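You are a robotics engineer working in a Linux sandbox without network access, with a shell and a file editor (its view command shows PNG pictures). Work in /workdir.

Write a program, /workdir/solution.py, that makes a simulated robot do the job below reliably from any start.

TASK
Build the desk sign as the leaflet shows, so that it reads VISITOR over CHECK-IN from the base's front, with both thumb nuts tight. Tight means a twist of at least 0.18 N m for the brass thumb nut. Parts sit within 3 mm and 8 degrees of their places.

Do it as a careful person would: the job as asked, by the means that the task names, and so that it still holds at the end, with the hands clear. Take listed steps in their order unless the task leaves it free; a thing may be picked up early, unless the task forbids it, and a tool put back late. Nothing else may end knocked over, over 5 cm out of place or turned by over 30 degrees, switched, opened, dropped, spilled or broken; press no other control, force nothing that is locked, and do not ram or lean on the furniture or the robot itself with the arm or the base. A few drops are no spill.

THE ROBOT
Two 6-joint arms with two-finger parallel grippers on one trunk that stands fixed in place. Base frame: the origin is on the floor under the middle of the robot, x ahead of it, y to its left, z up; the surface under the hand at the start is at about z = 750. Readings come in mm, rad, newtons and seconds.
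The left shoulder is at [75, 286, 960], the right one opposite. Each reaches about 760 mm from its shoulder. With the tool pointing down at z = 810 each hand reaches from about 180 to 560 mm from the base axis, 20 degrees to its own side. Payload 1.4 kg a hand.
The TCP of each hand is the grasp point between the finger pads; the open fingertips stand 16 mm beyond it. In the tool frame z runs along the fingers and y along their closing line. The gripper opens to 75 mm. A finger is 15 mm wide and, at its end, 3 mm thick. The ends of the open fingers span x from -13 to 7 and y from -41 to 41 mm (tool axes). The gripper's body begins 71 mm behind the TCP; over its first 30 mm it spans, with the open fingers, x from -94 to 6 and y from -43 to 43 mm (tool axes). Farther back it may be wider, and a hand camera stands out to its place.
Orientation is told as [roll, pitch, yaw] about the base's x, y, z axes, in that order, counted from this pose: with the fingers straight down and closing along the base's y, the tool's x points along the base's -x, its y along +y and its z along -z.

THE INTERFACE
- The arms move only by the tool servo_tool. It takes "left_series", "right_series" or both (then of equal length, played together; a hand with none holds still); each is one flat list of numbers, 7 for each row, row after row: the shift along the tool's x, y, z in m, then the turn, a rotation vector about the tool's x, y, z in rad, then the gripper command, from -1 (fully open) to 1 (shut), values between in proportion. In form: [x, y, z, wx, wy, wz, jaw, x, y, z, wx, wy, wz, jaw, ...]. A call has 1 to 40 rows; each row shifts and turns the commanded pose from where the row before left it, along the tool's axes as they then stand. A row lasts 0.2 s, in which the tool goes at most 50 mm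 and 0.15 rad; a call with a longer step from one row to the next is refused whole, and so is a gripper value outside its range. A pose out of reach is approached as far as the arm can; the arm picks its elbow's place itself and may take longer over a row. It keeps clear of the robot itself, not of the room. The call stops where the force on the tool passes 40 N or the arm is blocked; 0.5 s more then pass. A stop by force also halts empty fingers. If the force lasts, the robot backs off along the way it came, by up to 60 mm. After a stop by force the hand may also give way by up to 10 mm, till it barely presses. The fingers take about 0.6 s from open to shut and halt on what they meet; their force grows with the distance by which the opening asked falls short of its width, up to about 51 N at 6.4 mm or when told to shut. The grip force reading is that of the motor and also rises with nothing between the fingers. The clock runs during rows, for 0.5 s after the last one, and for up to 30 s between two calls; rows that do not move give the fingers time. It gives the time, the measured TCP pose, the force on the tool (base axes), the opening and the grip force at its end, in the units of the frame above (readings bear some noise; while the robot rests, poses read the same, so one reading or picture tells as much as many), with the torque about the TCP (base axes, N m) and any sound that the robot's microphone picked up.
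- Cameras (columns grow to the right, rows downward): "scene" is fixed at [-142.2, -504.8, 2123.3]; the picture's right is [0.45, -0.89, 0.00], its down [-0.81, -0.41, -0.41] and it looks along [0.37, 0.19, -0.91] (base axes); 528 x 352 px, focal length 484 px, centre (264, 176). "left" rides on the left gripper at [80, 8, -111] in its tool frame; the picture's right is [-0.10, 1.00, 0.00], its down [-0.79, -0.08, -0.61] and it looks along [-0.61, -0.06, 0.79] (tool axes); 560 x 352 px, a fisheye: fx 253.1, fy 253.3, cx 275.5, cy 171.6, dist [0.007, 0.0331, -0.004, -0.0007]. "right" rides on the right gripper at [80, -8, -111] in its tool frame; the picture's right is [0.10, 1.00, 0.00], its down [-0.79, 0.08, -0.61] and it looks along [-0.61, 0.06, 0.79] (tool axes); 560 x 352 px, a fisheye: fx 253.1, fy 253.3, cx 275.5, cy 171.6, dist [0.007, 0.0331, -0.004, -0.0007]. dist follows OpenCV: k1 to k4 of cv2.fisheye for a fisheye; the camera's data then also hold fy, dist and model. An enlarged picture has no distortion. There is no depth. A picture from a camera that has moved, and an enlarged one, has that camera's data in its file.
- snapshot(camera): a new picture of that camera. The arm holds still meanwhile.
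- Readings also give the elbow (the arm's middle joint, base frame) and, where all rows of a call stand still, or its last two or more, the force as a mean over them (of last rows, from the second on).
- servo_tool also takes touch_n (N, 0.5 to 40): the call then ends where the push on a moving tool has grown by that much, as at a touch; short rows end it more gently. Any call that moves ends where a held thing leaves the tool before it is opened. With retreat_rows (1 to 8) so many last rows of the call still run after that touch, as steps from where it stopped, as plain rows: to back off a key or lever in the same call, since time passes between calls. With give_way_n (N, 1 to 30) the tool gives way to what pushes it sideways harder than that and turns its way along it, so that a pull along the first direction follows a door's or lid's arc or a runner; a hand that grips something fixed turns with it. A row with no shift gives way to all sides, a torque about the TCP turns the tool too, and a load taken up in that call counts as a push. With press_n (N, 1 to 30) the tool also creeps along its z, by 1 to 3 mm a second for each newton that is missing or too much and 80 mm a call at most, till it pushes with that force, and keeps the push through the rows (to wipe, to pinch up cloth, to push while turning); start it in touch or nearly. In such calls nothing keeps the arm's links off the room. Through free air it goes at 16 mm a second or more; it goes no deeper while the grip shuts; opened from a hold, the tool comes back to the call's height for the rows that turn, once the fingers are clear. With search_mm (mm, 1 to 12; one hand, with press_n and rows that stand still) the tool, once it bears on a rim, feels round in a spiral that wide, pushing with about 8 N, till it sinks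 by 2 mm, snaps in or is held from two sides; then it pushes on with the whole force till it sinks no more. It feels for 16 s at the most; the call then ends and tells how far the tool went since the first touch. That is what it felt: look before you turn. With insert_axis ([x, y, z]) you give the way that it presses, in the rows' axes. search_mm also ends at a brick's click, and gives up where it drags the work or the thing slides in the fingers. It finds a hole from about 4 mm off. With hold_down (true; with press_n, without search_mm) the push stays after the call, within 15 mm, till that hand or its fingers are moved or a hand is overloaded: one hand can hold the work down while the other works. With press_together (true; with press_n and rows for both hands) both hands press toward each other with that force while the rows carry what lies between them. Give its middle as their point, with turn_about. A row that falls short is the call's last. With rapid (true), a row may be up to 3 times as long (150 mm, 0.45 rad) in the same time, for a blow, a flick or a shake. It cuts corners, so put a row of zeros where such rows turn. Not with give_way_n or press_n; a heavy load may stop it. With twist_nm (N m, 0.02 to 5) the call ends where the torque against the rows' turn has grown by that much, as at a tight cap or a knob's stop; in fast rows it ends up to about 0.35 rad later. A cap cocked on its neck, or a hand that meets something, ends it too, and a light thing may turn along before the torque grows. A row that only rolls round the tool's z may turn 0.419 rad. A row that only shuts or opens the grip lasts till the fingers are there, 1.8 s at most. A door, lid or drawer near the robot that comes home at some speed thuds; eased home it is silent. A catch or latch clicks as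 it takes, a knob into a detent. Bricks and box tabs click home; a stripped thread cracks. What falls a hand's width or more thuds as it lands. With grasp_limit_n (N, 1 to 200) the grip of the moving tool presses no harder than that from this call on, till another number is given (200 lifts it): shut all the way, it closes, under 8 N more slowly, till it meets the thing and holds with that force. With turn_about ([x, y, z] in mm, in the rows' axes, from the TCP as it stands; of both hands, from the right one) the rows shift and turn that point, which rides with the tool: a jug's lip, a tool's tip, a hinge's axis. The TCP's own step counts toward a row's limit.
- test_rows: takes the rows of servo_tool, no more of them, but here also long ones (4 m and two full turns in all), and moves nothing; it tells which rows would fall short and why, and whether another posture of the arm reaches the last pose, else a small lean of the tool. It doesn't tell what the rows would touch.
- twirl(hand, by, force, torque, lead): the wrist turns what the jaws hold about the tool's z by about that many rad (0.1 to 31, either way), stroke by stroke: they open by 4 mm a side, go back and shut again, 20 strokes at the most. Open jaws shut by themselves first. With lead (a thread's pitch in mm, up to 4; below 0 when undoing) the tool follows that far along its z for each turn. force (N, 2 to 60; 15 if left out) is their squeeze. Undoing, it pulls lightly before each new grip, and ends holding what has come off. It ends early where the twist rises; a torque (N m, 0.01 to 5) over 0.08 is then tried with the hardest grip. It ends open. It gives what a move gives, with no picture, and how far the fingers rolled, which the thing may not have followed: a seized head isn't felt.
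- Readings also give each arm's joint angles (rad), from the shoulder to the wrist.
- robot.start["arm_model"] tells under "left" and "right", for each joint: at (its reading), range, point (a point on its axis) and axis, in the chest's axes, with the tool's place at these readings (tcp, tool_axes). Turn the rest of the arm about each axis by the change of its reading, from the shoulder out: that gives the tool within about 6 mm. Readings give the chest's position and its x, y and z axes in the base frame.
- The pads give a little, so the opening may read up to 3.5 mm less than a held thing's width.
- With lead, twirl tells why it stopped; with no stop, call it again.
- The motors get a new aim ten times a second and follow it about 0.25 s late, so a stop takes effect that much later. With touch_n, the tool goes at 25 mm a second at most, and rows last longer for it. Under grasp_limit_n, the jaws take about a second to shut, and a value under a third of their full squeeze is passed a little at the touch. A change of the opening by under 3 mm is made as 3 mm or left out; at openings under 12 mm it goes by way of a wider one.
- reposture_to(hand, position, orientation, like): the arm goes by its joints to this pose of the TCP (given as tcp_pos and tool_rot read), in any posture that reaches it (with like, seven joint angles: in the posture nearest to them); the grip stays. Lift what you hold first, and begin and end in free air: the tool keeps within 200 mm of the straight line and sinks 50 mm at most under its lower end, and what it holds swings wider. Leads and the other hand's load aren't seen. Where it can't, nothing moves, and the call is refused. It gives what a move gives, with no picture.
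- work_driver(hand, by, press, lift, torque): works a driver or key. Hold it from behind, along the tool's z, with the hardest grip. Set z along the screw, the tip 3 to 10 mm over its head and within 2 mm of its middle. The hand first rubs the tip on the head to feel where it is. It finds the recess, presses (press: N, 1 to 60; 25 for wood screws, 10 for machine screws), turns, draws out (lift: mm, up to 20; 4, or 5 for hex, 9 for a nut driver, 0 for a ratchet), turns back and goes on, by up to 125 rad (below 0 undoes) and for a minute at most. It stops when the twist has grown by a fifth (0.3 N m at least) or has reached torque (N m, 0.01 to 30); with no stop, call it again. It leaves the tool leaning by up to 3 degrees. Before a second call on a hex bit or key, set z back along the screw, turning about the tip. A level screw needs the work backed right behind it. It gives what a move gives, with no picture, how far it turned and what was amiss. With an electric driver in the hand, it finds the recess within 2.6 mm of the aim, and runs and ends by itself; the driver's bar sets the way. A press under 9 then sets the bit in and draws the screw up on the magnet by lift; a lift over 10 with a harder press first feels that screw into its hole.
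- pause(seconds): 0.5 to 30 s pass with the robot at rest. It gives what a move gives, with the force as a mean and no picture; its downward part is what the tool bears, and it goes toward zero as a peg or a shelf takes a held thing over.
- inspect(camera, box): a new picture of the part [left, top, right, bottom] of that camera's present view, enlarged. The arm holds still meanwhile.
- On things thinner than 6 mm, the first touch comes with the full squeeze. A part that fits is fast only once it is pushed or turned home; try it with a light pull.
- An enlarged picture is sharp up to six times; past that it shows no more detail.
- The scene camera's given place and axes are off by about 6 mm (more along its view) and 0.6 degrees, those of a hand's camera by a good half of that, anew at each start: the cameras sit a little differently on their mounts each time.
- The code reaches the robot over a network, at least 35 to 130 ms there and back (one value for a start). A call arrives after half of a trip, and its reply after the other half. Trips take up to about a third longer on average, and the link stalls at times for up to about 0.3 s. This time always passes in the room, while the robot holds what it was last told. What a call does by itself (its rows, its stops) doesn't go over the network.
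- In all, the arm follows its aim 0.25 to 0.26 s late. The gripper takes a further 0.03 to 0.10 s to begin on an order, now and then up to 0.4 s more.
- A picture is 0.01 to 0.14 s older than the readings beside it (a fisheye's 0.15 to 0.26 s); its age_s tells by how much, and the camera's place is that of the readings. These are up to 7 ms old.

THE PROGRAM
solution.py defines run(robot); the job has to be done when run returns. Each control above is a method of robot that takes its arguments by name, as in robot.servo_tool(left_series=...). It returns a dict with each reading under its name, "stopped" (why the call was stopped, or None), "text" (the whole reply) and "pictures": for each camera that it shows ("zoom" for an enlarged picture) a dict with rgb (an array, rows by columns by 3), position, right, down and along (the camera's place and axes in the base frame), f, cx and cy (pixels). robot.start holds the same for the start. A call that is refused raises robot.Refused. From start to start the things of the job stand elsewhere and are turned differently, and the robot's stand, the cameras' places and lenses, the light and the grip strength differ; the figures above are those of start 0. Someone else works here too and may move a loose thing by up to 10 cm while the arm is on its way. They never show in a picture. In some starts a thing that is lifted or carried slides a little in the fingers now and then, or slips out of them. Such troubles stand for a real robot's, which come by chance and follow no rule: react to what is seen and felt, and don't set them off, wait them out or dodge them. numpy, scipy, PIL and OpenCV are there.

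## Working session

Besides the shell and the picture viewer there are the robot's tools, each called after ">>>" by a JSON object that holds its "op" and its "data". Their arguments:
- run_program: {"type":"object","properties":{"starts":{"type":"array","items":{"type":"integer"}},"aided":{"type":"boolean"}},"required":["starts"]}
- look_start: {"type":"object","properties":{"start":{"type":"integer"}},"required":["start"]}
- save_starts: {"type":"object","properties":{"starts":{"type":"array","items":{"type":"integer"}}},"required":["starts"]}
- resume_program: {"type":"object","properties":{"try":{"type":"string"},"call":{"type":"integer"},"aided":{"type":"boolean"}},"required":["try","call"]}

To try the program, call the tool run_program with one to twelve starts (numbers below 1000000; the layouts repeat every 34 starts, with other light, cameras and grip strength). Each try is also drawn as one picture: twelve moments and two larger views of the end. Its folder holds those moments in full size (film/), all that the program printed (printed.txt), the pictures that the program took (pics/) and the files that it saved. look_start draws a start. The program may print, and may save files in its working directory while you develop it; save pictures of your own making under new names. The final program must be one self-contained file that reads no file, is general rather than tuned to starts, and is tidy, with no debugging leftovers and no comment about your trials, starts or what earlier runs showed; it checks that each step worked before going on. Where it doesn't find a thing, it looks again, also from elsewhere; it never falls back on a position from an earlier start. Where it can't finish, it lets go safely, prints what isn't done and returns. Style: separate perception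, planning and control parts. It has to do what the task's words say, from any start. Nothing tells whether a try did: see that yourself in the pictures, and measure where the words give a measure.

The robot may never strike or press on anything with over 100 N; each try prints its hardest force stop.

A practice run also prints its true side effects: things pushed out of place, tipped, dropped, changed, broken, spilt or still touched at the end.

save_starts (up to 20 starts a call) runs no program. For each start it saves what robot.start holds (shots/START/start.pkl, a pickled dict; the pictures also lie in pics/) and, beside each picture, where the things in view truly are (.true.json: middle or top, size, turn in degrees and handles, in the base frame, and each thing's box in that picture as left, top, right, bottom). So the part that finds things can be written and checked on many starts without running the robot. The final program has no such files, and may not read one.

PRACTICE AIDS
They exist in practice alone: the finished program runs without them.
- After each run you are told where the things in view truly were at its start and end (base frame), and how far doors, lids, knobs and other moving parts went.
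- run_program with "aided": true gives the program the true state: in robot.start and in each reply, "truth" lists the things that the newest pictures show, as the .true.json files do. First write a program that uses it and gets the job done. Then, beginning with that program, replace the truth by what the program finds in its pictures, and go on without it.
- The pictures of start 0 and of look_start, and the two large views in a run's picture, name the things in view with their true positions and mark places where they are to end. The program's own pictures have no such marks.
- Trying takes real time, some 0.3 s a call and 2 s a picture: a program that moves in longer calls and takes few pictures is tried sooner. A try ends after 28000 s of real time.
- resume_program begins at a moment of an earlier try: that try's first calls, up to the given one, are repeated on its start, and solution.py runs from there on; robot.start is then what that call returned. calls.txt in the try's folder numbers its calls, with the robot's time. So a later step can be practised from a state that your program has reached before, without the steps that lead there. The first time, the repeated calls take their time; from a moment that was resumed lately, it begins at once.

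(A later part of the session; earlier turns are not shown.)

```bash
cd /workdir && ls && wc -l src/*.py && cat src/00_head.py src/10_geometry.py src/20_arm.py
```

```text
__pycache__
build.py
cal
campose.py
dev.py
devlog.py
devx.py
e1.py
e2.py
e3.py
e4.py
e5.py
e6.py
e7.py
fing.py
fitkin.py
geo.py
k1.py
k10.py
k2.py
k3.py
k4.py
k5.pkl
k5.py
k6.py
k7.py
k8.py
k9.py
meas.py
mk.sh
mont.py
o.py
o2.py
o3.py
off.py
pics
pl.py
pl2.py
pl3.py
q1.py
q2.py
q3.py
q4.py
q5.py
rd.py
runs
shots
sol.py
solution.py
src
src_old1
src_old2
start0
sv.py
t1.py
t2.py
tcal.py
tr.py
v
views.py
xl.py
    26 src/00_head.py
   121 src/10_geometry.py
   132 src/20_arm.py
   319 src/30_shapes.py
   203 src/40_picture.py
   155 src/45_adjust.py
   321 src/50_find.py
    67 src/55_letters.py
   137 src/60_scene.py
   225 src/70_plan.py
   370 src/75_grasps.py
   227 src/80_hand.py
   262 src/85_skills.py
   206 src/90_worker.py
   188 src/95_job.py
  2959 total
"""Build the desk sign: VISITOR over CHECK-IN, both thumb nuts tight.

Parts: geometry and models, perception, planning, control, the job.
Lengths are in mm, angles in rad, poses are 4 x 4 matrices in the robot's base frame.
"""
import copy
import functools
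import itertools
from collections import Counter, namedtuple

import cv2
import numpy as np
from scipy import ndimage
from scipy.sparse import coo_matrix
from scipy.sparse.csgraph import connected_components
from scipy.spatial import ConvexHull, cKDTree
from scipy.spatial.transform import Rotation


class Trouble(Exception):
    """A step didn't work out; `thing` is no longer where it was thought to be."""

    def __init__(self, message, thing=None):
        super().__init__(message)
        self.thing = thing


# ======================================================================================
# Geometry
# ======================================================================================

DEG = np.pi / 180
UP = np.array([0.0, 0.0, 1.0])
FINGERS_DOWN = np.diag([-1.0, 1.0, -1.0])


def rot_x(angle):
    c, s = np.cos(angle), np.sin(angle)
    return np.array([[1, 0, 0], [0, c, -s], [0, s, c]])


def rot_y(angle):
    c, s = np.cos(angle), np.sin(angle)
    return np.array([[c, 0, s], [0, 1, 0], [-s, 0, c]])


def rot_z(angle):
    c, s = np.cos(angle), np.sin(angle)
    return np.array([[c, -s, 0], [s, c, 0], [0, 0, 1]])


def rotation(vector):
    return cv2.Rodrigues(np.array(vector, float))[0]


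def rotation_vector(matrix):
    return Rotation.from_matrix(matrix[:3, :3]).as_rotvec()


def frame(axes=None, origin=(0, 0, 0)):
    pose = np.eye(4)
    if axes is not None:
        pose[:3, :3] = axes
    pose[:3, 3] = origin
    return pose


def shift(x, y, z):
    return frame(None, (x, y, z))


def inverse(pose):
    return frame(pose[:3, :3].T, -pose[:3, :3].T @ pose[:3, 3])


def transform(pose, points):
    return np.asarray(points, float) @ pose[:3, :3].T + pose[:3, 3]


def twist_frame(twist):
    return frame(rotation(twist[:3]), twist[3:])


def nudged(pose, twist):
    """The pose turned about its own origin and shifted, both along the base's axes."""
    return frame(rotation(twist[:3]) @ pose[:3, :3], pose[:3, 3] + twist[3:])


def difference(start, goal):
    """The twist by which `start` has to be nudged to become `goal`."""
    return np.r_[rotation_vector(goal[:3, :3] @ start[:3, :3].T), goal[:3, 3] - start[:3, 3]]


def raised(pose, height):
    return shift(0, 0, height) @ pose


def heading(vector):
    return np.arctan2(vector[1], vector[0])


def unit(vectors):
    return vectors / np.maximum(np.linalg.norm(vectors, axis=-1, keepdims=True), 1e-12)


def tool_down(position, yaw, pitch=0.0, roll=0.0):
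    return frame(rot_z(yaw) @ rot_y(pitch) @ rot_x(roll) @ FINGERS_DOWN, position)


def box_corners(low, high):
    return np.array(list(itertools.product(*zip(low, high))), float)


def circle(radius, height, count, centre=(0, 0)):
    angles = (np.arange(count) + 0.5) * 2 * np.pi / count
    return np.c_[centre[0] + radius * np.cos(angles), centre[1] + radius * np.sin(angles),
                 np.full(count, float(height))]


class Solid:
    """A convex body, given by its corners."""

    def __init__(self, corners):
        self.corners = np.array(corners, float)
        self.planes = np.unique(ConvexHull(self.corners).equations.round(5), axis=0)

    @classmethod
    def box(cls, low, high):
        return cls(box_corners(low, high))

    @classmethod
    def cylinder(cls, radius, bottom, top, centre=(0, 0)):
        return cls(np.r_[circle(radius, bottom, 12, centre), circle(radius, top, 12, centre)])

    def distance(self, points):
        """How far points lie outside the nearest face's plane; negative inside."""
        return (points @ self.planes[:, :3].T + self.planes[:, 3]).max(axis=-1)

    def hides(self, eye, points, margin=0.0):
        """Which sight lines from the eye to the points pass through the body."""
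        outside = self.planes[:, :3] @ eye + self.planes[:, 3] - margin
        rate = (points - eye) @ self.planes[:, :3].T
        crossing = -outside / np.where(np.abs(rate) < 1e-9, 1e-9, rate)
        enters = np.where(rate <= -1e-9, crossing, 0).max(axis=-1)
        leaves = np.where(rate > -1e-9, crossing, 1).min(axis=-1)
        return enters < np.minimum(leaves, 1)


# ======================================================================================
# Models: the arms
# ======================================================================================

SIZES = np.array([264.0, 252.24, 44.0, 0.0, 166.3])  # upper arm, forearm, from wrist to TCP
WRIST_LINK, ELBOW_BEND = 74.0, 1.811
JOINT_LOW = np.array([-2.2, -1.536, 0.035, -1.536, -1.536, -2.059])
JOINT_HIGH = np.array([2.2, 2.059, 3.054, 1.536, 1.536, 2.059])
MAX_GAP = 75.0


class Arm:
    """Kinematics of one arm, and how its true pose departs from the one that is read.

    Joints: azimuth, shoulder, elbow, wrist pitch, wrist roll, spin. The errors are joint
    offsets, the foot's place, the camera's mount, sag under gravity, backlash and link sizes.
    """

    OFFSET, FOOT, MOUNT, SAG, PLAY, SIZE = (slice(0, 6), slice(6, 12), slice(12, 18), slice(18, 24),
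                                            slice(24, 30), slice(30, 35))
    UNITS = np.repeat([DEG, 1.0, DEG, 1.0, DEG, 1.0], [9, 3, 3, 3, 12, 5])
    TYPICAL = UNITS * np.r_[(0, 0.5, 0, -0.5, 0, 0), (0.1, -0.95, 0, 0, 0, -1.2), np.zeros(6),
                            (0.32, 0, 0.07, 0.13, 0.7, -0.6), (-0.15, -0.06, -0.03, -0.05, -0.09, -0.07),
                            (1.2, 0.4, 0.6, 0, -1.9)]
    SPREAD = UNITS * np.r_[(0.5, 0.25, 0.45, 2.2, 2.0, 2.3), (0.25, 0.4, 0.2, 11, 4, 1.5),
                           (0.22, 0.24, 0.16, 2.2, 2.2, 4.3), (0.08, 0.25, 0.03, 0.06, 0.06, 0.2),
                           [0.025] * 6, (0.7, 0.7, 0.8, 0.6, 0.6)]

    def __init__(self, side, mount):
        self.side = side
        self.foot = np.array([60.0, -300.0 if side == "right" else 300.0, 960.0])
        self.mount = mount
        self.errors = self.TYPICAL.copy()

    @staticmethod
    def _slopes(joints):
        """How far the upper arm, the forearm and the wrist link point below the level."""
        return np.cumsum(joints[1:4]) - [np.pi / 2, ELBOW_BEND, np.pi / 2]

    def skeleton(self, joints, sizes=SIZES):
        """Places of the shoulder, the elbow and the two wrist joints."""
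        slopes = self._slopes(joints)
        links = np.array([*sizes[:2], WRIST_LINK])
        out = 20 + np.r_[0, np.cumsum(links * np.cos(slopes))]
        down = np.r_[0, np.cumsum(links * np.sin(slopes))]
        return self.foot + np.c_[out * np.cos(joints[0]), out * np.sin(joints[0]), -down]

    def forward(self, joints, sizes=SIZES):
        pitch = self._slopes(joints)[2] - np.pi / 2
        axes = tool_down((0, 0, 0), joints[0], pitch, joints[4])[:3, :3] @ rot_z(joints[5])
        return frame(axes, self.skeleton(joints, sizes)[3] + axes @ sizes[2:])

    def backward(self, poses, sizes=SIZES):
        """Joints for read poses, regardless of their ranges; NaN where they are too far."""
        axes, (upper, fore) = poses[..., :3, :3], sizes[:2]
        x, y, z = np.moveaxis(poses[..., :3, 3] - axes @ sizes[2:] - self.foot, -1, 0)
        azimuth = np.arctan2(y, x)
        cos, sin = np.cos(azimuth)[..., None], np.sin(azimuth)[..., None]
        ahead = cos * axes[..., 0, :] + sin * axes[..., 1, :]
        aside = cos * axes[..., 1, :] - sin * axes[..., 0, :]
        pitch = np.arctan2(-ahead[..., 2], -axes[..., 2, 2])
        roll, spin = np.arcsin(np.clip(aside[..., 2], -1, 1)), np.arctan2(aside[..., 0], aside[..., 1])
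        out, down = np.hypot(x, y) - 20 + WRIST_LINK * np.sin(pitch), -z - WRIST_LINK * np.cos(pitch)
        cosine = (out**2 + down**2 - upper**2 - fore**2) / (2 * upper * fore)
        bend = np.arccos(np.where(np.abs(cosine) > 1, np.nan, cosine))
        shoulder = np.pi / 2 + np.arctan2(down, out) - np.arctan2(fore * np.sin(bend), upper + fore * cosine)
        elbow = bend - np.pi / 2 + ELBOW_BEND
        return np.stack([azimuth, shoulder, elbow, pitch + np.pi - shoulder - elbow, roll, spin], -1)

    def point_rates(self, joints, point):
        """How fast a point of the tool moves with each joint."""
        places = [transform(self.forward(joints + step), point) for step in np.eye(7, 6) * 1e-4]
        return (np.array(places[:6]) - places[6]) / 1e-4

    def _bending(self, joints, preload, errors):
        """How far the joints truly lie beyond their readings."""
        slopes = self._slopes(joints)
        upper, fore, hand = np.cos(slopes) * [1, 1, np.cos(joints[4])]
        sideways = np.sin(slopes[2]) * np.sin(joints[4])
        loads = errors[self.SAG] * [upper, fore, hand, fore, hand, sideways]
        sag = np.array([0, loads[:3].sum(), *loads[3:], 0])
        return errors[self.OFFSET] + sag + errors[self.PLAY] * preload

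    def _footing(self, errors):
        return shift(*self.foot) @ twist_frame(errors[self.FOOT]) @ shift(*-self.foot)

    def true_tool(self, joints, preload=0.0, errors=None):
        errors = self.errors if errors is None else errors
        bent = joints + self._bending(joints, preload, errors)
        return self._footing(errors) @ self.forward(bent, SIZES + errors[self.SIZE])

    def true_mount(self, errors=None):
        return self.mount @ twist_frame((self.errors if errors is None else errors)[self.MOUNT])

    def true_camera(self, joints, preload=0.0, errors=None):
        return self.true_tool(joints, preload, errors) @ self.true_mount(errors)

    def camera_response(self, joints, preload):
        """The camera's twist, in its own axes, for one spread of each error."""
        back = inverse(self.true_camera(joints, preload))
        moved = [back @ self.true_camera(joints, preload, self.errors + step)
                 for step in np.diag(self.SPREAD) * 0.01]
        return np.array([np.r_[rotation_vector(m), m[:3, 3]] for m in moved]).T / 0.01

    def _true_joints(self, tools):
        return self.backward(inverse(self._footing(self.errors)) @ tools, SIZES + self.errors[self.SIZE])

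    def rough_joints(self, tools):
        """About the joint readings at which the tool truly has these poses."""
        return self._true_joints(tools) - self.errors[self.OFFSET]

    def joints_for(self, tool, preload=0.0, margin=0.03):
        """Joint readings at which the tool truly has this pose; None if out of reach."""
        joints = bent = self._true_joints(tool)
        if np.isnan(bent).any():
            return None
        for _ in range(3):
            joints = bent - self._bending(joints, preload, self.errors)
        return joints if joint_room(joints) > margin else None


def preload_of(command, joints):
    """To which side of its backlash each joint is driven, from -1 to 1."""
    return np.clip((command - joints) / 0.0015, -1, 1)


def joint_room(joints):
    """How far the joints are from the nearest end of range, or from a stretched elbow."""
    stretch = joints[..., 2] - (ELBOW_BEND - np.pi / 2) - 0.12
    return np.minimum(np.minimum(joints - JOINT_LOW, JOINT_HIGH - joints).min(-1), stretch)
```

```bash
cd /workdir && cat src/30_shapes.py src/40_picture.py
```

```text
# ======================================================================================
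# Models: the things of the job and the gripper
# ======================================================================================
# Every part's x points away from the reader, its y to the reader's left and its z up.

DESK = 750.0
TILE = np.array([12.0, 30.0, 48.0])
SLOT_SIZE, SLOT_PITCH, SLOT_DEPTH = (13.2, 31.2), 34.0, 7.0
LOWER_ROW, UPPER_ROW = "CHECK-IN", "VISITOR"
HALF_LENGTH, POST_Y = 168.0, 152.0
PLATE_TOP, BASE_TOP = 6.0, 22.0
POST_STEPS = ((8.5, 63.5), (6.0, 119.5), (3.0, 143.5))
POST_TIP = POST_STEPS[-1][1]
NUT_HEAD, NUT_COLLAR, NUT_SEAT = (12.7, -3.0, 8.0), (9.5, -8.0, -3.0), 137.5
TRAY_TOP, TRAY_FLOOR, CRADLE_TOP = 11.0, 5.0, 14.0

BLUE, WARM, BRASS, BRIGHT, DARK = range(5)
Edges = namedtuple("Edges", "points along inward cue")


def join_edges(parts):
    parts = [Edges(np.zeros((0, 3)), np.zeros((0, 3)), np.zeros((0, 3)), np.zeros(0, int)), *parts]
    return Edges(*(np.concatenate(column) for column in zip(*parts)))


def line_edge(start, end, inward, cue, step=3.0, trim=1.5):
    start, end = np.array(start, float), np.array(end, float)
    length = np.linalg.norm(end - start)
    along = (end - start) / length
    count = max(2, int(length / step))
    points = start + np.linspace(trim, length - trim, count)[:, None] * along
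    return Edges(points, np.tile(along, (count, 1)), np.tile(inward, (count, 1)) * 1.0,
                 np.full(count, cue))


def ring_edge(radius, height, centre, cue, outside=False, count=16):
    points = circle(radius, height, count, centre)
    radial = circle(1, 0, count)
    return Edges(points, np.cross(UP, radial), radial if outside else -radial, np.full(count, cue))


def box_outline(eye, low, high, cue, step, bevel=0.0):
    """The edges of a box that bound it as seen from the eye."""
    bounds, axes, parts = np.array([low, high], float), np.eye(3), []
    facing = np.array([eye < bounds[0], eye > bounds[1]])
    for a, b, c in ((0, 1, 2), (0, 2, 1), (1, 2, 0)):
        for i, j in itertools.product((0, 1), (0, 1)):
            if facing[i, a] != facing[j, b]:
                inward = (1 - 2 * i) * axes[a] + (1 - 2 * j) * axes[b]
                corner = bounds[i, a] * axes[a] + bounds[j, b] * axes[b] + bevel * inward
                parts.append(line_edge(corner + bounds[0, c] * axes[c],
                                       corner + bounds[1, c] * axes[c], inward, cue, step))
    return parts


def cylinder_outline(eye, radius, bottom, top, centre, cue, step=3.0):
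    offset = eye[:2] - centre
    if np.linalg.norm(offset) < radius + 3:
        return []
    parts = []
    for side in (-1, 1):
        angle = heading(offset) + side * np.arccos(radius / np.linalg.norm(offset))
        radial = np.array([np.cos(angle), np.sin(angle), 0])
        foot = np.r_[centre, 0] + radius * radial
        parts.append(line_edge(foot + bottom * UP, foot + top * UP, -radial, cue, step))
    return parts


def slot_y(index, count):
    return ((count - 1) / 2 - index) * SLOT_PITCH


def slot_rims(count, height):
    x, y = np.array(SLOT_SIZE) / 2
    parts = []
    for middle in slot_y(np.arange(count), count):
        for s in (-1, 1):
            parts.append(line_edge((s * x, middle - y, height), (s * x, middle + y, height),
                                   (s, 0, 0), BRIGHT, 5.0, 3.0))
            parts.append(line_edge((-x, middle + s * y, height), (x, middle + s * y, height),
                                   (0, s, 0), BRIGHT, 3.0, 2.5))
    return parts


class Thing:
    """A rigid part: its pose, its convex pieces and the edges by which it is seen."""

    solids = ()
    roughness = 0.12

    def __init__(self, pose):
        self.pose = pose

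    @property
    def bulk(self):
        """The pieces that a hand keeps clear of."""
        return self.solids

    @property
    def corners(self):
        return transform(self.pose, np.concatenate([solid.corners for solid in self.solids]))

    @property
    def place(self):
        return self.pose[:3, 3]

    def distance(self, points):
        local = transform(inverse(self.pose), points)
        return np.min([solid.distance(local) for solid in self.solids], axis=0)


class Tile(Thing):
    """Its origin is its middle; the letter is on the face toward -x."""

    solids = (Solid.box(-TILE / 2, TILE / 2),)
    radius, colour, name = 30.0, "blue", "a tile"
    core = box_corners((-2, -9, -17), (2, 9, 17))
    letter, held = None, False

    @property
    def aliases(self):
        """Turns that leave it looking the same, as far as is known."""
        same = self.letter is None or self.letter in SAME_UPSIDE_DOWN
        return [np.eye(4), *[frame(rot_x(np.pi))] * same]

    def pose_like(self, other):
        """Of the poses in which it fills the same room, the one most like another."""
        poses = [self.pose @ np.diag([x, y, x * y, 1]) for x in (1, -1) for y in (1, -1)]
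        return max(poses, key=lambda pose: np.trace(pose[:3, :3].T @ other[:3, :3]))

    def outline(self, eye):
        parts = box_outline(eye, -TILE / 2, TILE / 2, BLUE, 2.0 if self.held else 3.0, 0.2)
        if self.held and np.all(np.abs(eye[1:]) > TILE[1:] / 2):
            corner = np.r_[0, np.sign(eye[1:]) * (TILE[1:] / 2 - 0.2)]
            lower = 1 + np.argmin(self.pose[2, 1:3] * np.sign(eye[1:]))
            inward = -corner * (np.arange(3) != lower)
            parts.append(line_edge(corner - (6, 0, 0), corner + (6, 0, 0), unit(inward), DARK, 1.5))
        return join_edges(parts)


class Nut(Thing):
    """Its origin is its middle; z runs from the collar to the knurled head."""

    solids = (Solid.cylinder(*NUT_HEAD), Solid.cylinder(*NUT_COLLAR))
    radius, colour, name, roughness = 16.0, "brass", "a thumb nut", 0.4
    core = circle(8, 3, 8)
    aliases = [frame(rot_z(angle * DEG)) for angle in range(0, 360, 15)]

    def pose_like(self, other):
        """Its pose with its y level, so that the fingers can close along it."""
        axis = self.pose[:3, 2]
        level = unit(np.cross(UP, axis)) if abs(axis[2]) < 0.9999 else other[:3, 1] * (1, 1, 0)
        return frame(np.c_[np.cross(unit(level), axis), unit(level), axis], self.place)

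    def outline(self, eye):
        parts = []
        for radius, bottom, top in (NUT_HEAD, NUT_COLLAR):
            parts += cylinder_outline(eye, radius, bottom, top, (0, 0), BRASS, 2.0)
            for height, up in ((bottom, -1), (top, 1)):
                ring = ring_edge(radius, height, (0, 0), BRASS, count=32)
                bounds = ((eye[2] - height) * up > 0) != (((ring.points - eye) * ring.inward).sum(1) > 0)
                ring = ring._replace(inward=ring.inward - up * UP)
                parts.append(Edges(*(column[bounds] for column in ring)))
        edges = join_edges(parts)
        beyond = eye + 2 * (edges.points - 0.5 * edges.inward - eye)
        bounds = ~np.any([solid.hides(eye, beyond) for solid in self.solids], axis=0)
        return Edges(*(column[bounds] for column in edges))


class Tray(Thing):
    """A flat block with a grid of slots and the peg for a nut."""

    solids = (Solid.box((-100, -85, 0), (100, 85, TRAY_TOP)),
              *(Solid.cylinder(2.5, TRAY_TOP, TRAY_TOP + 9, (-75, y)) for y in (-52, 0)))
    slots = [(x, y) for x in (75, 0) for y in (-52, 0, 52)] + [(-75, 52)]
    radius = 135.0


class Cradle(Thing):
    """A plate with two bars, across which the rails lie side by side."""

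    solids = (Solid.box((-52, -98, 0), (52, 98, 4)),
              *(Solid.box((-52, y - 8, 0), (52, y + 8, CRADLE_TOP)) for y in (-90, 90)))
    radius = 115.0


class Leaflet(Thing):
    """A leaning board; its origin is the middle of its foot."""

    face = frame(rot_y(30 * DEG))
    solids = (Solid(np.r_[transform(face, box_corners((0, -212, 0), (6, 212, 308))),
                          box_corners((0, -212, 0), (170, 212, 0))]),)
    radius = 380.0
    plan_middle, plan_half = np.array([0, -100, 51.0]), np.array([0, 92.4, 22.4])

    def outline(self, eye):
        """The edges of the sign's dark plan, which is printed at the lower right."""
        ways = np.array([(0, -1, -1), (0, 1, -1), (0, 1, 1), (0, -1, 1)])
        corners = transform(self.face, self.plan_middle + ways * self.plan_half)
        return join_edges([line_edge(a, b, corners.mean(0) - (a + b) / 2, DARK, 5.0)
                           for a, b in zip(corners, np.roll(corners, 1, 0))])


class Stand(Thing):
    """The slab on which the robot's arms stand; it reaches over the desk's edge."""

    bounds = ((-100, -435, 800), (160, 435, 860))
    solids = (Solid.box(*bounds), Solid.cylinder(60, 860, 1010, (60, -300)),
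              Solid.cylinder(60, 860, 1010, (60, 300)))
    radius = 1200.0

    def outline(self, eye):
        edges = join_edges(box_outline(eye, *self.bounds, DARK, 15.0))
        return Edges(*(column[edges.points[:, 0] > 90] for column in edges))


class Base(Thing):
    """Its origin is on the desk, under the middle of the row of slots."""

    radius = 230.0
    posts = [(0.0, -POST_Y), (0.0, POST_Y)]
    strip = ((-20, -HALF_LENGTH, PLATE_TOP), (20, HALF_LENGTH, BASE_TOP))
    solids = (Solid.box(*strip), Solid.box((-45, -172, 0), (45, 172, PLATE_TOP)),
              *(Solid.cylinder(radius, BASE_TOP, top, post)
                for post in posts for radius, top in POST_STEPS))
    bulk = (*solids, *(Solid.cylinder(6, BASE_TOP, POST_TIP, post) for post in posts))
    row, height = LOWER_ROW, BASE_TOP
    rims = slot_rims(len(row), height)

    def outline(self, eye):
        parts = box_outline(eye, *self.strip, WARM, 8.0) + self.rims
        for post in self.posts:
            bottom = BASE_TOP
            for radius, top in POST_STEPS:
                parts += cylinder_outline(eye, radius, bottom, top - 1, post, WARM)
                bottom = top
        return join_edges(parts)


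class Rail(Thing):
    """Its origin is the middle of its underside."""

    radius, colour, row = 170.0, "wood", UPPER_ROW
    core = np.c_[np.tile((-9, 9), 12), np.linspace(-160, 160, 24), np.full(24, 9)]
    aliases = [np.eye(4), frame(rot_z(np.pi))]

    def __init__(self, pose, slotted):
        super().__init__(pose)
        self.slotted, self.name = slotted, "the slotted rail" if slotted else "the top rail"
        self.seat = POST_STEPS[0 if slotted else 1][1]
        self.height, self.hole = (14.0, 6.65) if slotted else (10.0, 3.75)
        self.bounds = ((-14, -HALF_LENGTH, 0), (14, HALF_LENGTH, self.height))
        self.solids = (Solid.box(*self.bounds),)
        self.rims = [ring_edge(self.hole, self.height, post, BRIGHT, True) for post in Base.posts]
        if slotted:
            self.rims += slot_rims(len(self.row), self.height)

    def outline(self, eye):
        return join_edges(box_outline(eye, *self.bounds, WARM, 8.0) + self.rims)


class Fingertips(Thing):
    """The open fingers as their own camera sees them; they tell how it is mounted."""

    def __init__(self, picture):
        self.picture = picture

    @property
    def pose(self):
        return self.picture.tool

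    def outline(self, eye):
        parts = []
        for s in (-1, 1):
            parts += [line_edge((6.9, s * 40.15, 12), (7, s * 43.65, -8), (0, -s, 0), DARK, 2, 0),
                      line_edge((7, s * 46.8, -18), (7, s * 57.7, -44), (0, -s, 0), DARK, 2.8, 0),
                      line_edge((-14.2, s * 37.5, 6), (-30.2, s * 37.5, -18), (0, s, 0), DARK, 2.8, 0),
                      line_edge((5.9, s * 38.5, 16), (5.9, s * 39.3, 16), (0, 0, -1), DARK, 0.25, 0)]
        return join_edges(parts)


FINGER_SECTIONS = ((16, -8, 3), (-10, -26, 6.5), (-48, -58, 22), (-60, -94, 23))


@functools.lru_cache(maxsize=None)
def gripper_solids(gap):
    """The fingers and the body, in the tool's frame."""
    def slab(z, back, thickness, side):
        return [(x, side * (gap / 2 + t), z) for x in (back, 7) for t in (0, thickness)]

    fingers = [Solid(slab(*lower, side) + slab(*upper, side))
               for side in (-1, 1) for lower, upper in zip(FINGER_SECTIONS, FINGER_SECTIONS[1:])]
    width = max(43, gap / 2 + 23)
    return fingers + [Solid.box((-94, -width, -101), (7, width, -60)),
                      Solid.cylinder(32, -200, -101, (-44, 0))]


def arc(centre, radii, start, end):
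    angles = np.linspace(start, end, 24) * DEG
    return list(np.c_[np.cos(angles), np.sin(angles)] * radii + centre)


STROKES = {
    "-": [[(-5, 0), (5, 0)]],
    "C": [arc((1, 0), (8.3, 11.7), 35, 325)],
    "E": [[(7, 11.5), (-6.5, 11.5), (-6.5, -11.5), (7, -11.5)], [(-6.5, 0), (4.5, 0)]],
    "H": [[(-7.3, 11.5), (-7.3, -11.5)], [(7.3, 11.5), (7.3, -11.5)], [(-7.3, 0), (7.3, 0)]],
    "I": [[(0, 11.5), (0, -11.5)]],
    "K": [[(-6.5, 11.5), (-6.5, -11.5)], [(7.3, 11.5), (-6.5, -2)], [(-2, 2), (7.5, -11.5)]],
    "N": [[(-7.3, -11.5), (-7.3, 11.5), (7.3, -11.5), (7.3, 11.5)]],
    "O": [arc((0, 0), (8.3, 11.7), 0, 360)],
    "R": [[(-6, -11.5), (-6, 11.5), *arc((1, 5.7), 5.8, 90, -90), (-6, 0)], [(0, 0), (7, -11.5)]],
    "S": [arc((0, 5.8), (6.5, 5.8), 25, 270) + arc((0, -5.8), (6.5, 5.8), 90, -155)],
    "T": [[(-8, 11.5), (8, 11.5)], [(0, 11.5), (0, -11.5)]],
    "V": [[(-8.3, 11.5), (0, -11.5), (8.3, 11.5)]],
}
SAME_UPSIDE_DOWN = "-HINOS"


# ======================================================================================
# Perception: pictures
# ======================================================================================

CUE_WEIGHTS = np.array([[-1, 0, 1], [1, 0, -1], [0, 1, -1], [1 / 3] * 3, [-1 / 3] * 3], np.float32)
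CUE_LEVEL = np.array([0.1, 0.25, 0.45, -9, -9])
CUE_CONTRAST = np.array([0.15, 0.18, 0.25, 0.12, 0.3])

Sighting = namedtuple("Sighting", "picture thing points normals expected")


def camera_pose(data):
    u, _, vt = np.linalg.svd(np.array([data["right"], data["down"], data["along"]], float).T)
    return frame(u @ vt, data["position"])


def sample(image, pixels):
    """Values of an image at pixel places of any shape."""
    count = pixels.size // 2
    flat = np.resize(np.clip(pixels, -9, 9999).astype(np.float32), (count // 1000 + 1, 1000, 2))
    values = cv2.remap(image.astype(np.float32), flat, None, cv2.INTER_LINEAR)
    return values.reshape(-1, *image.shape[2:])[:count].reshape(pixels.shape[:-1] + image.shape[2:])


class Picture:
    """A picture of a hand camera, with the arm's state in which it was taken."""

    def __init__(self, data, arm, command, gap, white):
        self.rgb = np.asarray(data["rgb"], np.uint8)
        self.arm, self.gap = arm, gap
        self.focal = np.array([data["f"], data.get("fy", data["f"])], float)
        self.centre = np.array([data["cx"], data["cy"]], float) - 0.5
        self.distortion = np.array(data["dist"]) if data.get("model") == "fisheye" else None
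        self.joints = arm.backward(camera_pose(data) @ inverse(arm.mount))
        self.preload = preload_of(command, self.joints)
        self.white = white
        self.wobble = np.zeros(6)
        self.masks = {}
        self.response = None
        self.update()

    def update(self):
        self.pose = self.arm.true_camera(self.joints, self.preload) @ twist_frame(self.wobble)
        self.tool = self.pose @ inverse(self.arm.true_mount())
        self.eye = self.pose[:3, 3]

    def seen_from(self, joints):
        """The same lens in another posture, for working out what it would show."""
        view = copy.copy(self)
        view.joints, view.wobble = joints, np.zeros(6)
        view.update()
        return view

    def _bent(self, angles):
        return angles * np.polyval(np.r_[self.distortion[::-1], 1], angles**2)

    def project(self, points):
        return self.pixels((points - self.eye) @ self.pose[:3, :3])

    def pixels(self, local):
        """Where points show that are given in the camera's axes."""
        if self.distortion is None:
            scale = 1 / np.maximum(local[..., 2], 1e-3)
        else:
            radius = np.maximum(np.hypot(local[..., 0], local[..., 1]), 1e-9)
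            scale = self._bent(np.minimum(np.arctan2(radius, local[..., 2]), 1.6)) / radius
        return local[..., :2] * scale[..., None] * self.focal + self.centre

    def rays(self, pixels):
        """Unit sight lines in the camera's axes."""
        plane = (pixels - self.centre) / self.focal
        if self.distortion is None:
            return unit(np.concatenate([plane, np.ones_like(plane[..., :1])], -1))
        radius = np.linalg.norm(plane, axis=-1, keepdims=True)
        table = np.linspace(0, 1.5, 600)
        angle = np.interp(radius, self._bent(table), table)
        return np.concatenate([unit(plane) * np.sin(angle), np.cos(angle)], -1)

    def on_level(self, pixels, height):
        """Where the sight lines of these pixels come down to a height."""
        rays = self.rays(pixels) @ self.pose[:3, :3].T
        return self.eye + rays * (height - self.eye[2]) / np.minimum(rays[..., 2:], -1e-3)

    def in_frame(self, pixels, border=3):
        inside = np.all((pixels >= border) & (pixels < np.array(self.rgb.shape[1::-1]) - border), -1)
        if self.distortion is not None:
            inside &= np.linalg.norm(pixels - self.centre, axis=-1) < 284 - border
        return inside

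    def behind_gripper(self, points, margin):
        eye = self.arm.true_mount()[:3, 3]
        local = transform(inverse(self.tool), points)
        return np.any([s.hides(eye, local, margin) for s in gripper_solids(round(self.gap))], 0)

    def logs(self):
        """Logarithms of the colours; the desk is neutral."""
        return np.log(cv2.GaussianBlur(self.rgb.astype(np.float32), (0, 0), 0.7) + 6) - self.white

    def mask(self, name):
        if name not in self.masks:
            self.masks[name] = getattr(self, "_mask_" + name)().astype(np.uint8)
        return self.masks[name]

    def _mask_open(self):
        height, width = self.rgb.shape[:2]
        pixels = np.stack(np.meshgrid(np.arange(1.5, width, 4), np.arange(1.5, height, 4)), -1)
        far = transform(self.pose, 500 * self.rays(pixels))
        free = self.in_frame(pixels, 1) & ~self.behind_gripper(far, 3.0)
        return cv2.resize(free.astype(np.uint8), (width, height), interpolation=cv2.INTER_NEAREST)

    def _mask_blue(self):
        blue = (self.logs() @ CUE_WEIGHTS[BLUE] > 0.21).astype(np.uint8)
        disc = cv2.getStructuringElement(cv2.MORPH_ELLIPSE, (int(self.focal[0] / 80) * 2 + 1,) * 2)
        return ndimage.binary_fill_holes(cv2.morphologyEx(blue, cv2.MORPH_CLOSE, disc))

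    def _mask_brass(self):
        red, green, blue = np.moveaxis(self.logs(), 2, 0)
        return (green - blue > 0.6) & (green - blue > 1.3 * (red - green))

    def _mask_wood(self):
        return (self.logs() @ CUE_WEIGHTS[WARM] > 0.27) & (self.mask("brass") == 0)

    def shows(self, name, points):
        """Whether the points are in view, and whether they have that colour there."""
        return self.shows_at(name, self.project(points))

    def shows_at(self, name, pixels):
        pixels = np.rint(pixels).astype(int)
        column = np.clip(pixels[..., 0], 0, self.rgb.shape[1] - 1)
        row = np.clip(pixels[..., 1], 0, self.rgb.shape[0] - 1)
        seen = (column == pixels[..., 0]) & (row == pixels[..., 1])
        seen &= self.mask("open")[row, column] > 0
        return seen, seen & (self.mask(name)[row, column] > 0)

    def hidden(self, points, things, margin=0.5):
        hidden = np.zeros(points.shape[:-1], bool)
        for thing in things:
            back = inverse(thing.pose)
            eye, local = transform(back, self.eye), transform(back, points)
            near = np.linalg.norm(np.cross(unit(local - eye), eye), axis=-1) < thing.radius + 2
            if near.any():
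                for solid in thing.solids:
                    hidden[near] |= solid.hides(eye, local[near], margin)
        return hidden

    def sight(self, thing, reach, others=()):
        """Find the thing's edges within `reach` mm of where they are expected."""
        edges = thing.outline(transform(inverse(thing.pose), self.eye))
        points = transform(thing.pose, edges.points)
        pixels = self.project(points)
        keep = self.in_frame(pixels, 5)
        if keep.any() and thing.solids:
            keep[keep] = ~(self.behind_gripper(points[keep], 1.0)
                           | self.hidden(points[keep], [thing], -0.4)
                           | self.hidden(points[keep], [o for o in others if o is not thing]))
        edges, points, pixels = Edges(*(c[keep] for c in edges)), points[keep], pixels[keep]
        if not keep.any():
            return Sighting(self, thing, points, points, 0)
        axes = thing.pose[:3, :3].T
        along = unit(self.project(points + 0.1 * edges.along @ axes) - pixels)
        across = along[:, ::-1] * [1, -1]
        inner = self.project(points + 0.1 * edges.inward @ axes) - pixels
        across *= np.where((inner * across).sum(1) < 0, -1, 1)[:, None]
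        distance = np.linalg.norm(points - self.eye, axis=1)
        window = np.clip(reach * self.focal[0] / distance, 1.5, 40)
        offset, found = self._search(pixels, across, window, edges.cue)
        pixels = pixels + offset[:, None] * across
        normals = unit(np.cross(self.rays(pixels), self.rays(pixels + along)))
        normals /= np.hypot(0.4 / self.focal[0], thing.roughness / distance)[:, None]
        return Sighting(self, thing, edges.points[found], normals[found], len(points))

    def _search(self, pixels, across, window, cue):
        """The step of the right kind along each search line, to a fraction of a pixel."""
        steps = np.arange(-np.ceil(window.max()) - 3, np.ceil(window.max()) + 3.1, 0.5)
        lines = pixels[:, None] + steps[:, None] * across[:, None]
        along = across[:, None, ::-1] * [1, -1]
        colours = sample(self.rgb, np.stack([lines - along, lines, lines + along])).mean(0)
        slope = np.linalg.norm(ndimage.gaussian_filter1d(colours, 1.6, axis=1, order=1), axis=2)
        level = np.einsum("ijk,ik->ij", np.log(colours + 6) - self.white, CUE_WEIGHTS[cue])
        level = ndimage.gaussian_filter1d(level, 1.0, axis=1)
        inner, outer = np.roll(level, -3, 1), np.roll(level, 3, 1)
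        good = (slope >= np.roll(slope, 1, 1)) & (slope > np.roll(slope, -1, 1)) & (slope > 1.0)
        good &= (inner - outer > CUE_CONTRAST[cue, None]) & (inner > CUE_LEVEL[cue, None])
        if cue[0] == BLUE:
            good &= np.roll(sample(self.mask("blue"), lines), 5, 1) < 0.5
        good &= (np.abs(steps) <= window[:, None]) & self.in_frame(lines, 2)
        score = good * np.sqrt(slope) * (inner - outer) * np.exp(-(steps / window[:, None])**2)
        best, rows = np.clip(score.argmax(1), 1, len(steps) - 2), np.arange(len(pixels))
        before, peak, after = (slope[rows, best + k] for k in (-1, 0, 1))
        fraction = (before - after) / np.minimum(2 * (before - 2 * peak + after), -1e-6)
        return steps[best] + 0.5 * np.clip(fraction, -1, 1), good[rows, best]


def balance_white(pictures):
    """The colour cast of one camera, from the bright grey surfaces below it."""
    casts = []
    for picture in pictures:
        logs = picture.logs()[10:130, 150:410].reshape(-1, 3) + picture.white
        logs = logs[logs.mean(1) > np.median(logs.mean(1))]
        casts.append(np.median(logs - logs[:, 1:2], axis=0))
    return np.median(casts, axis=0).astype(np.float32)
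```

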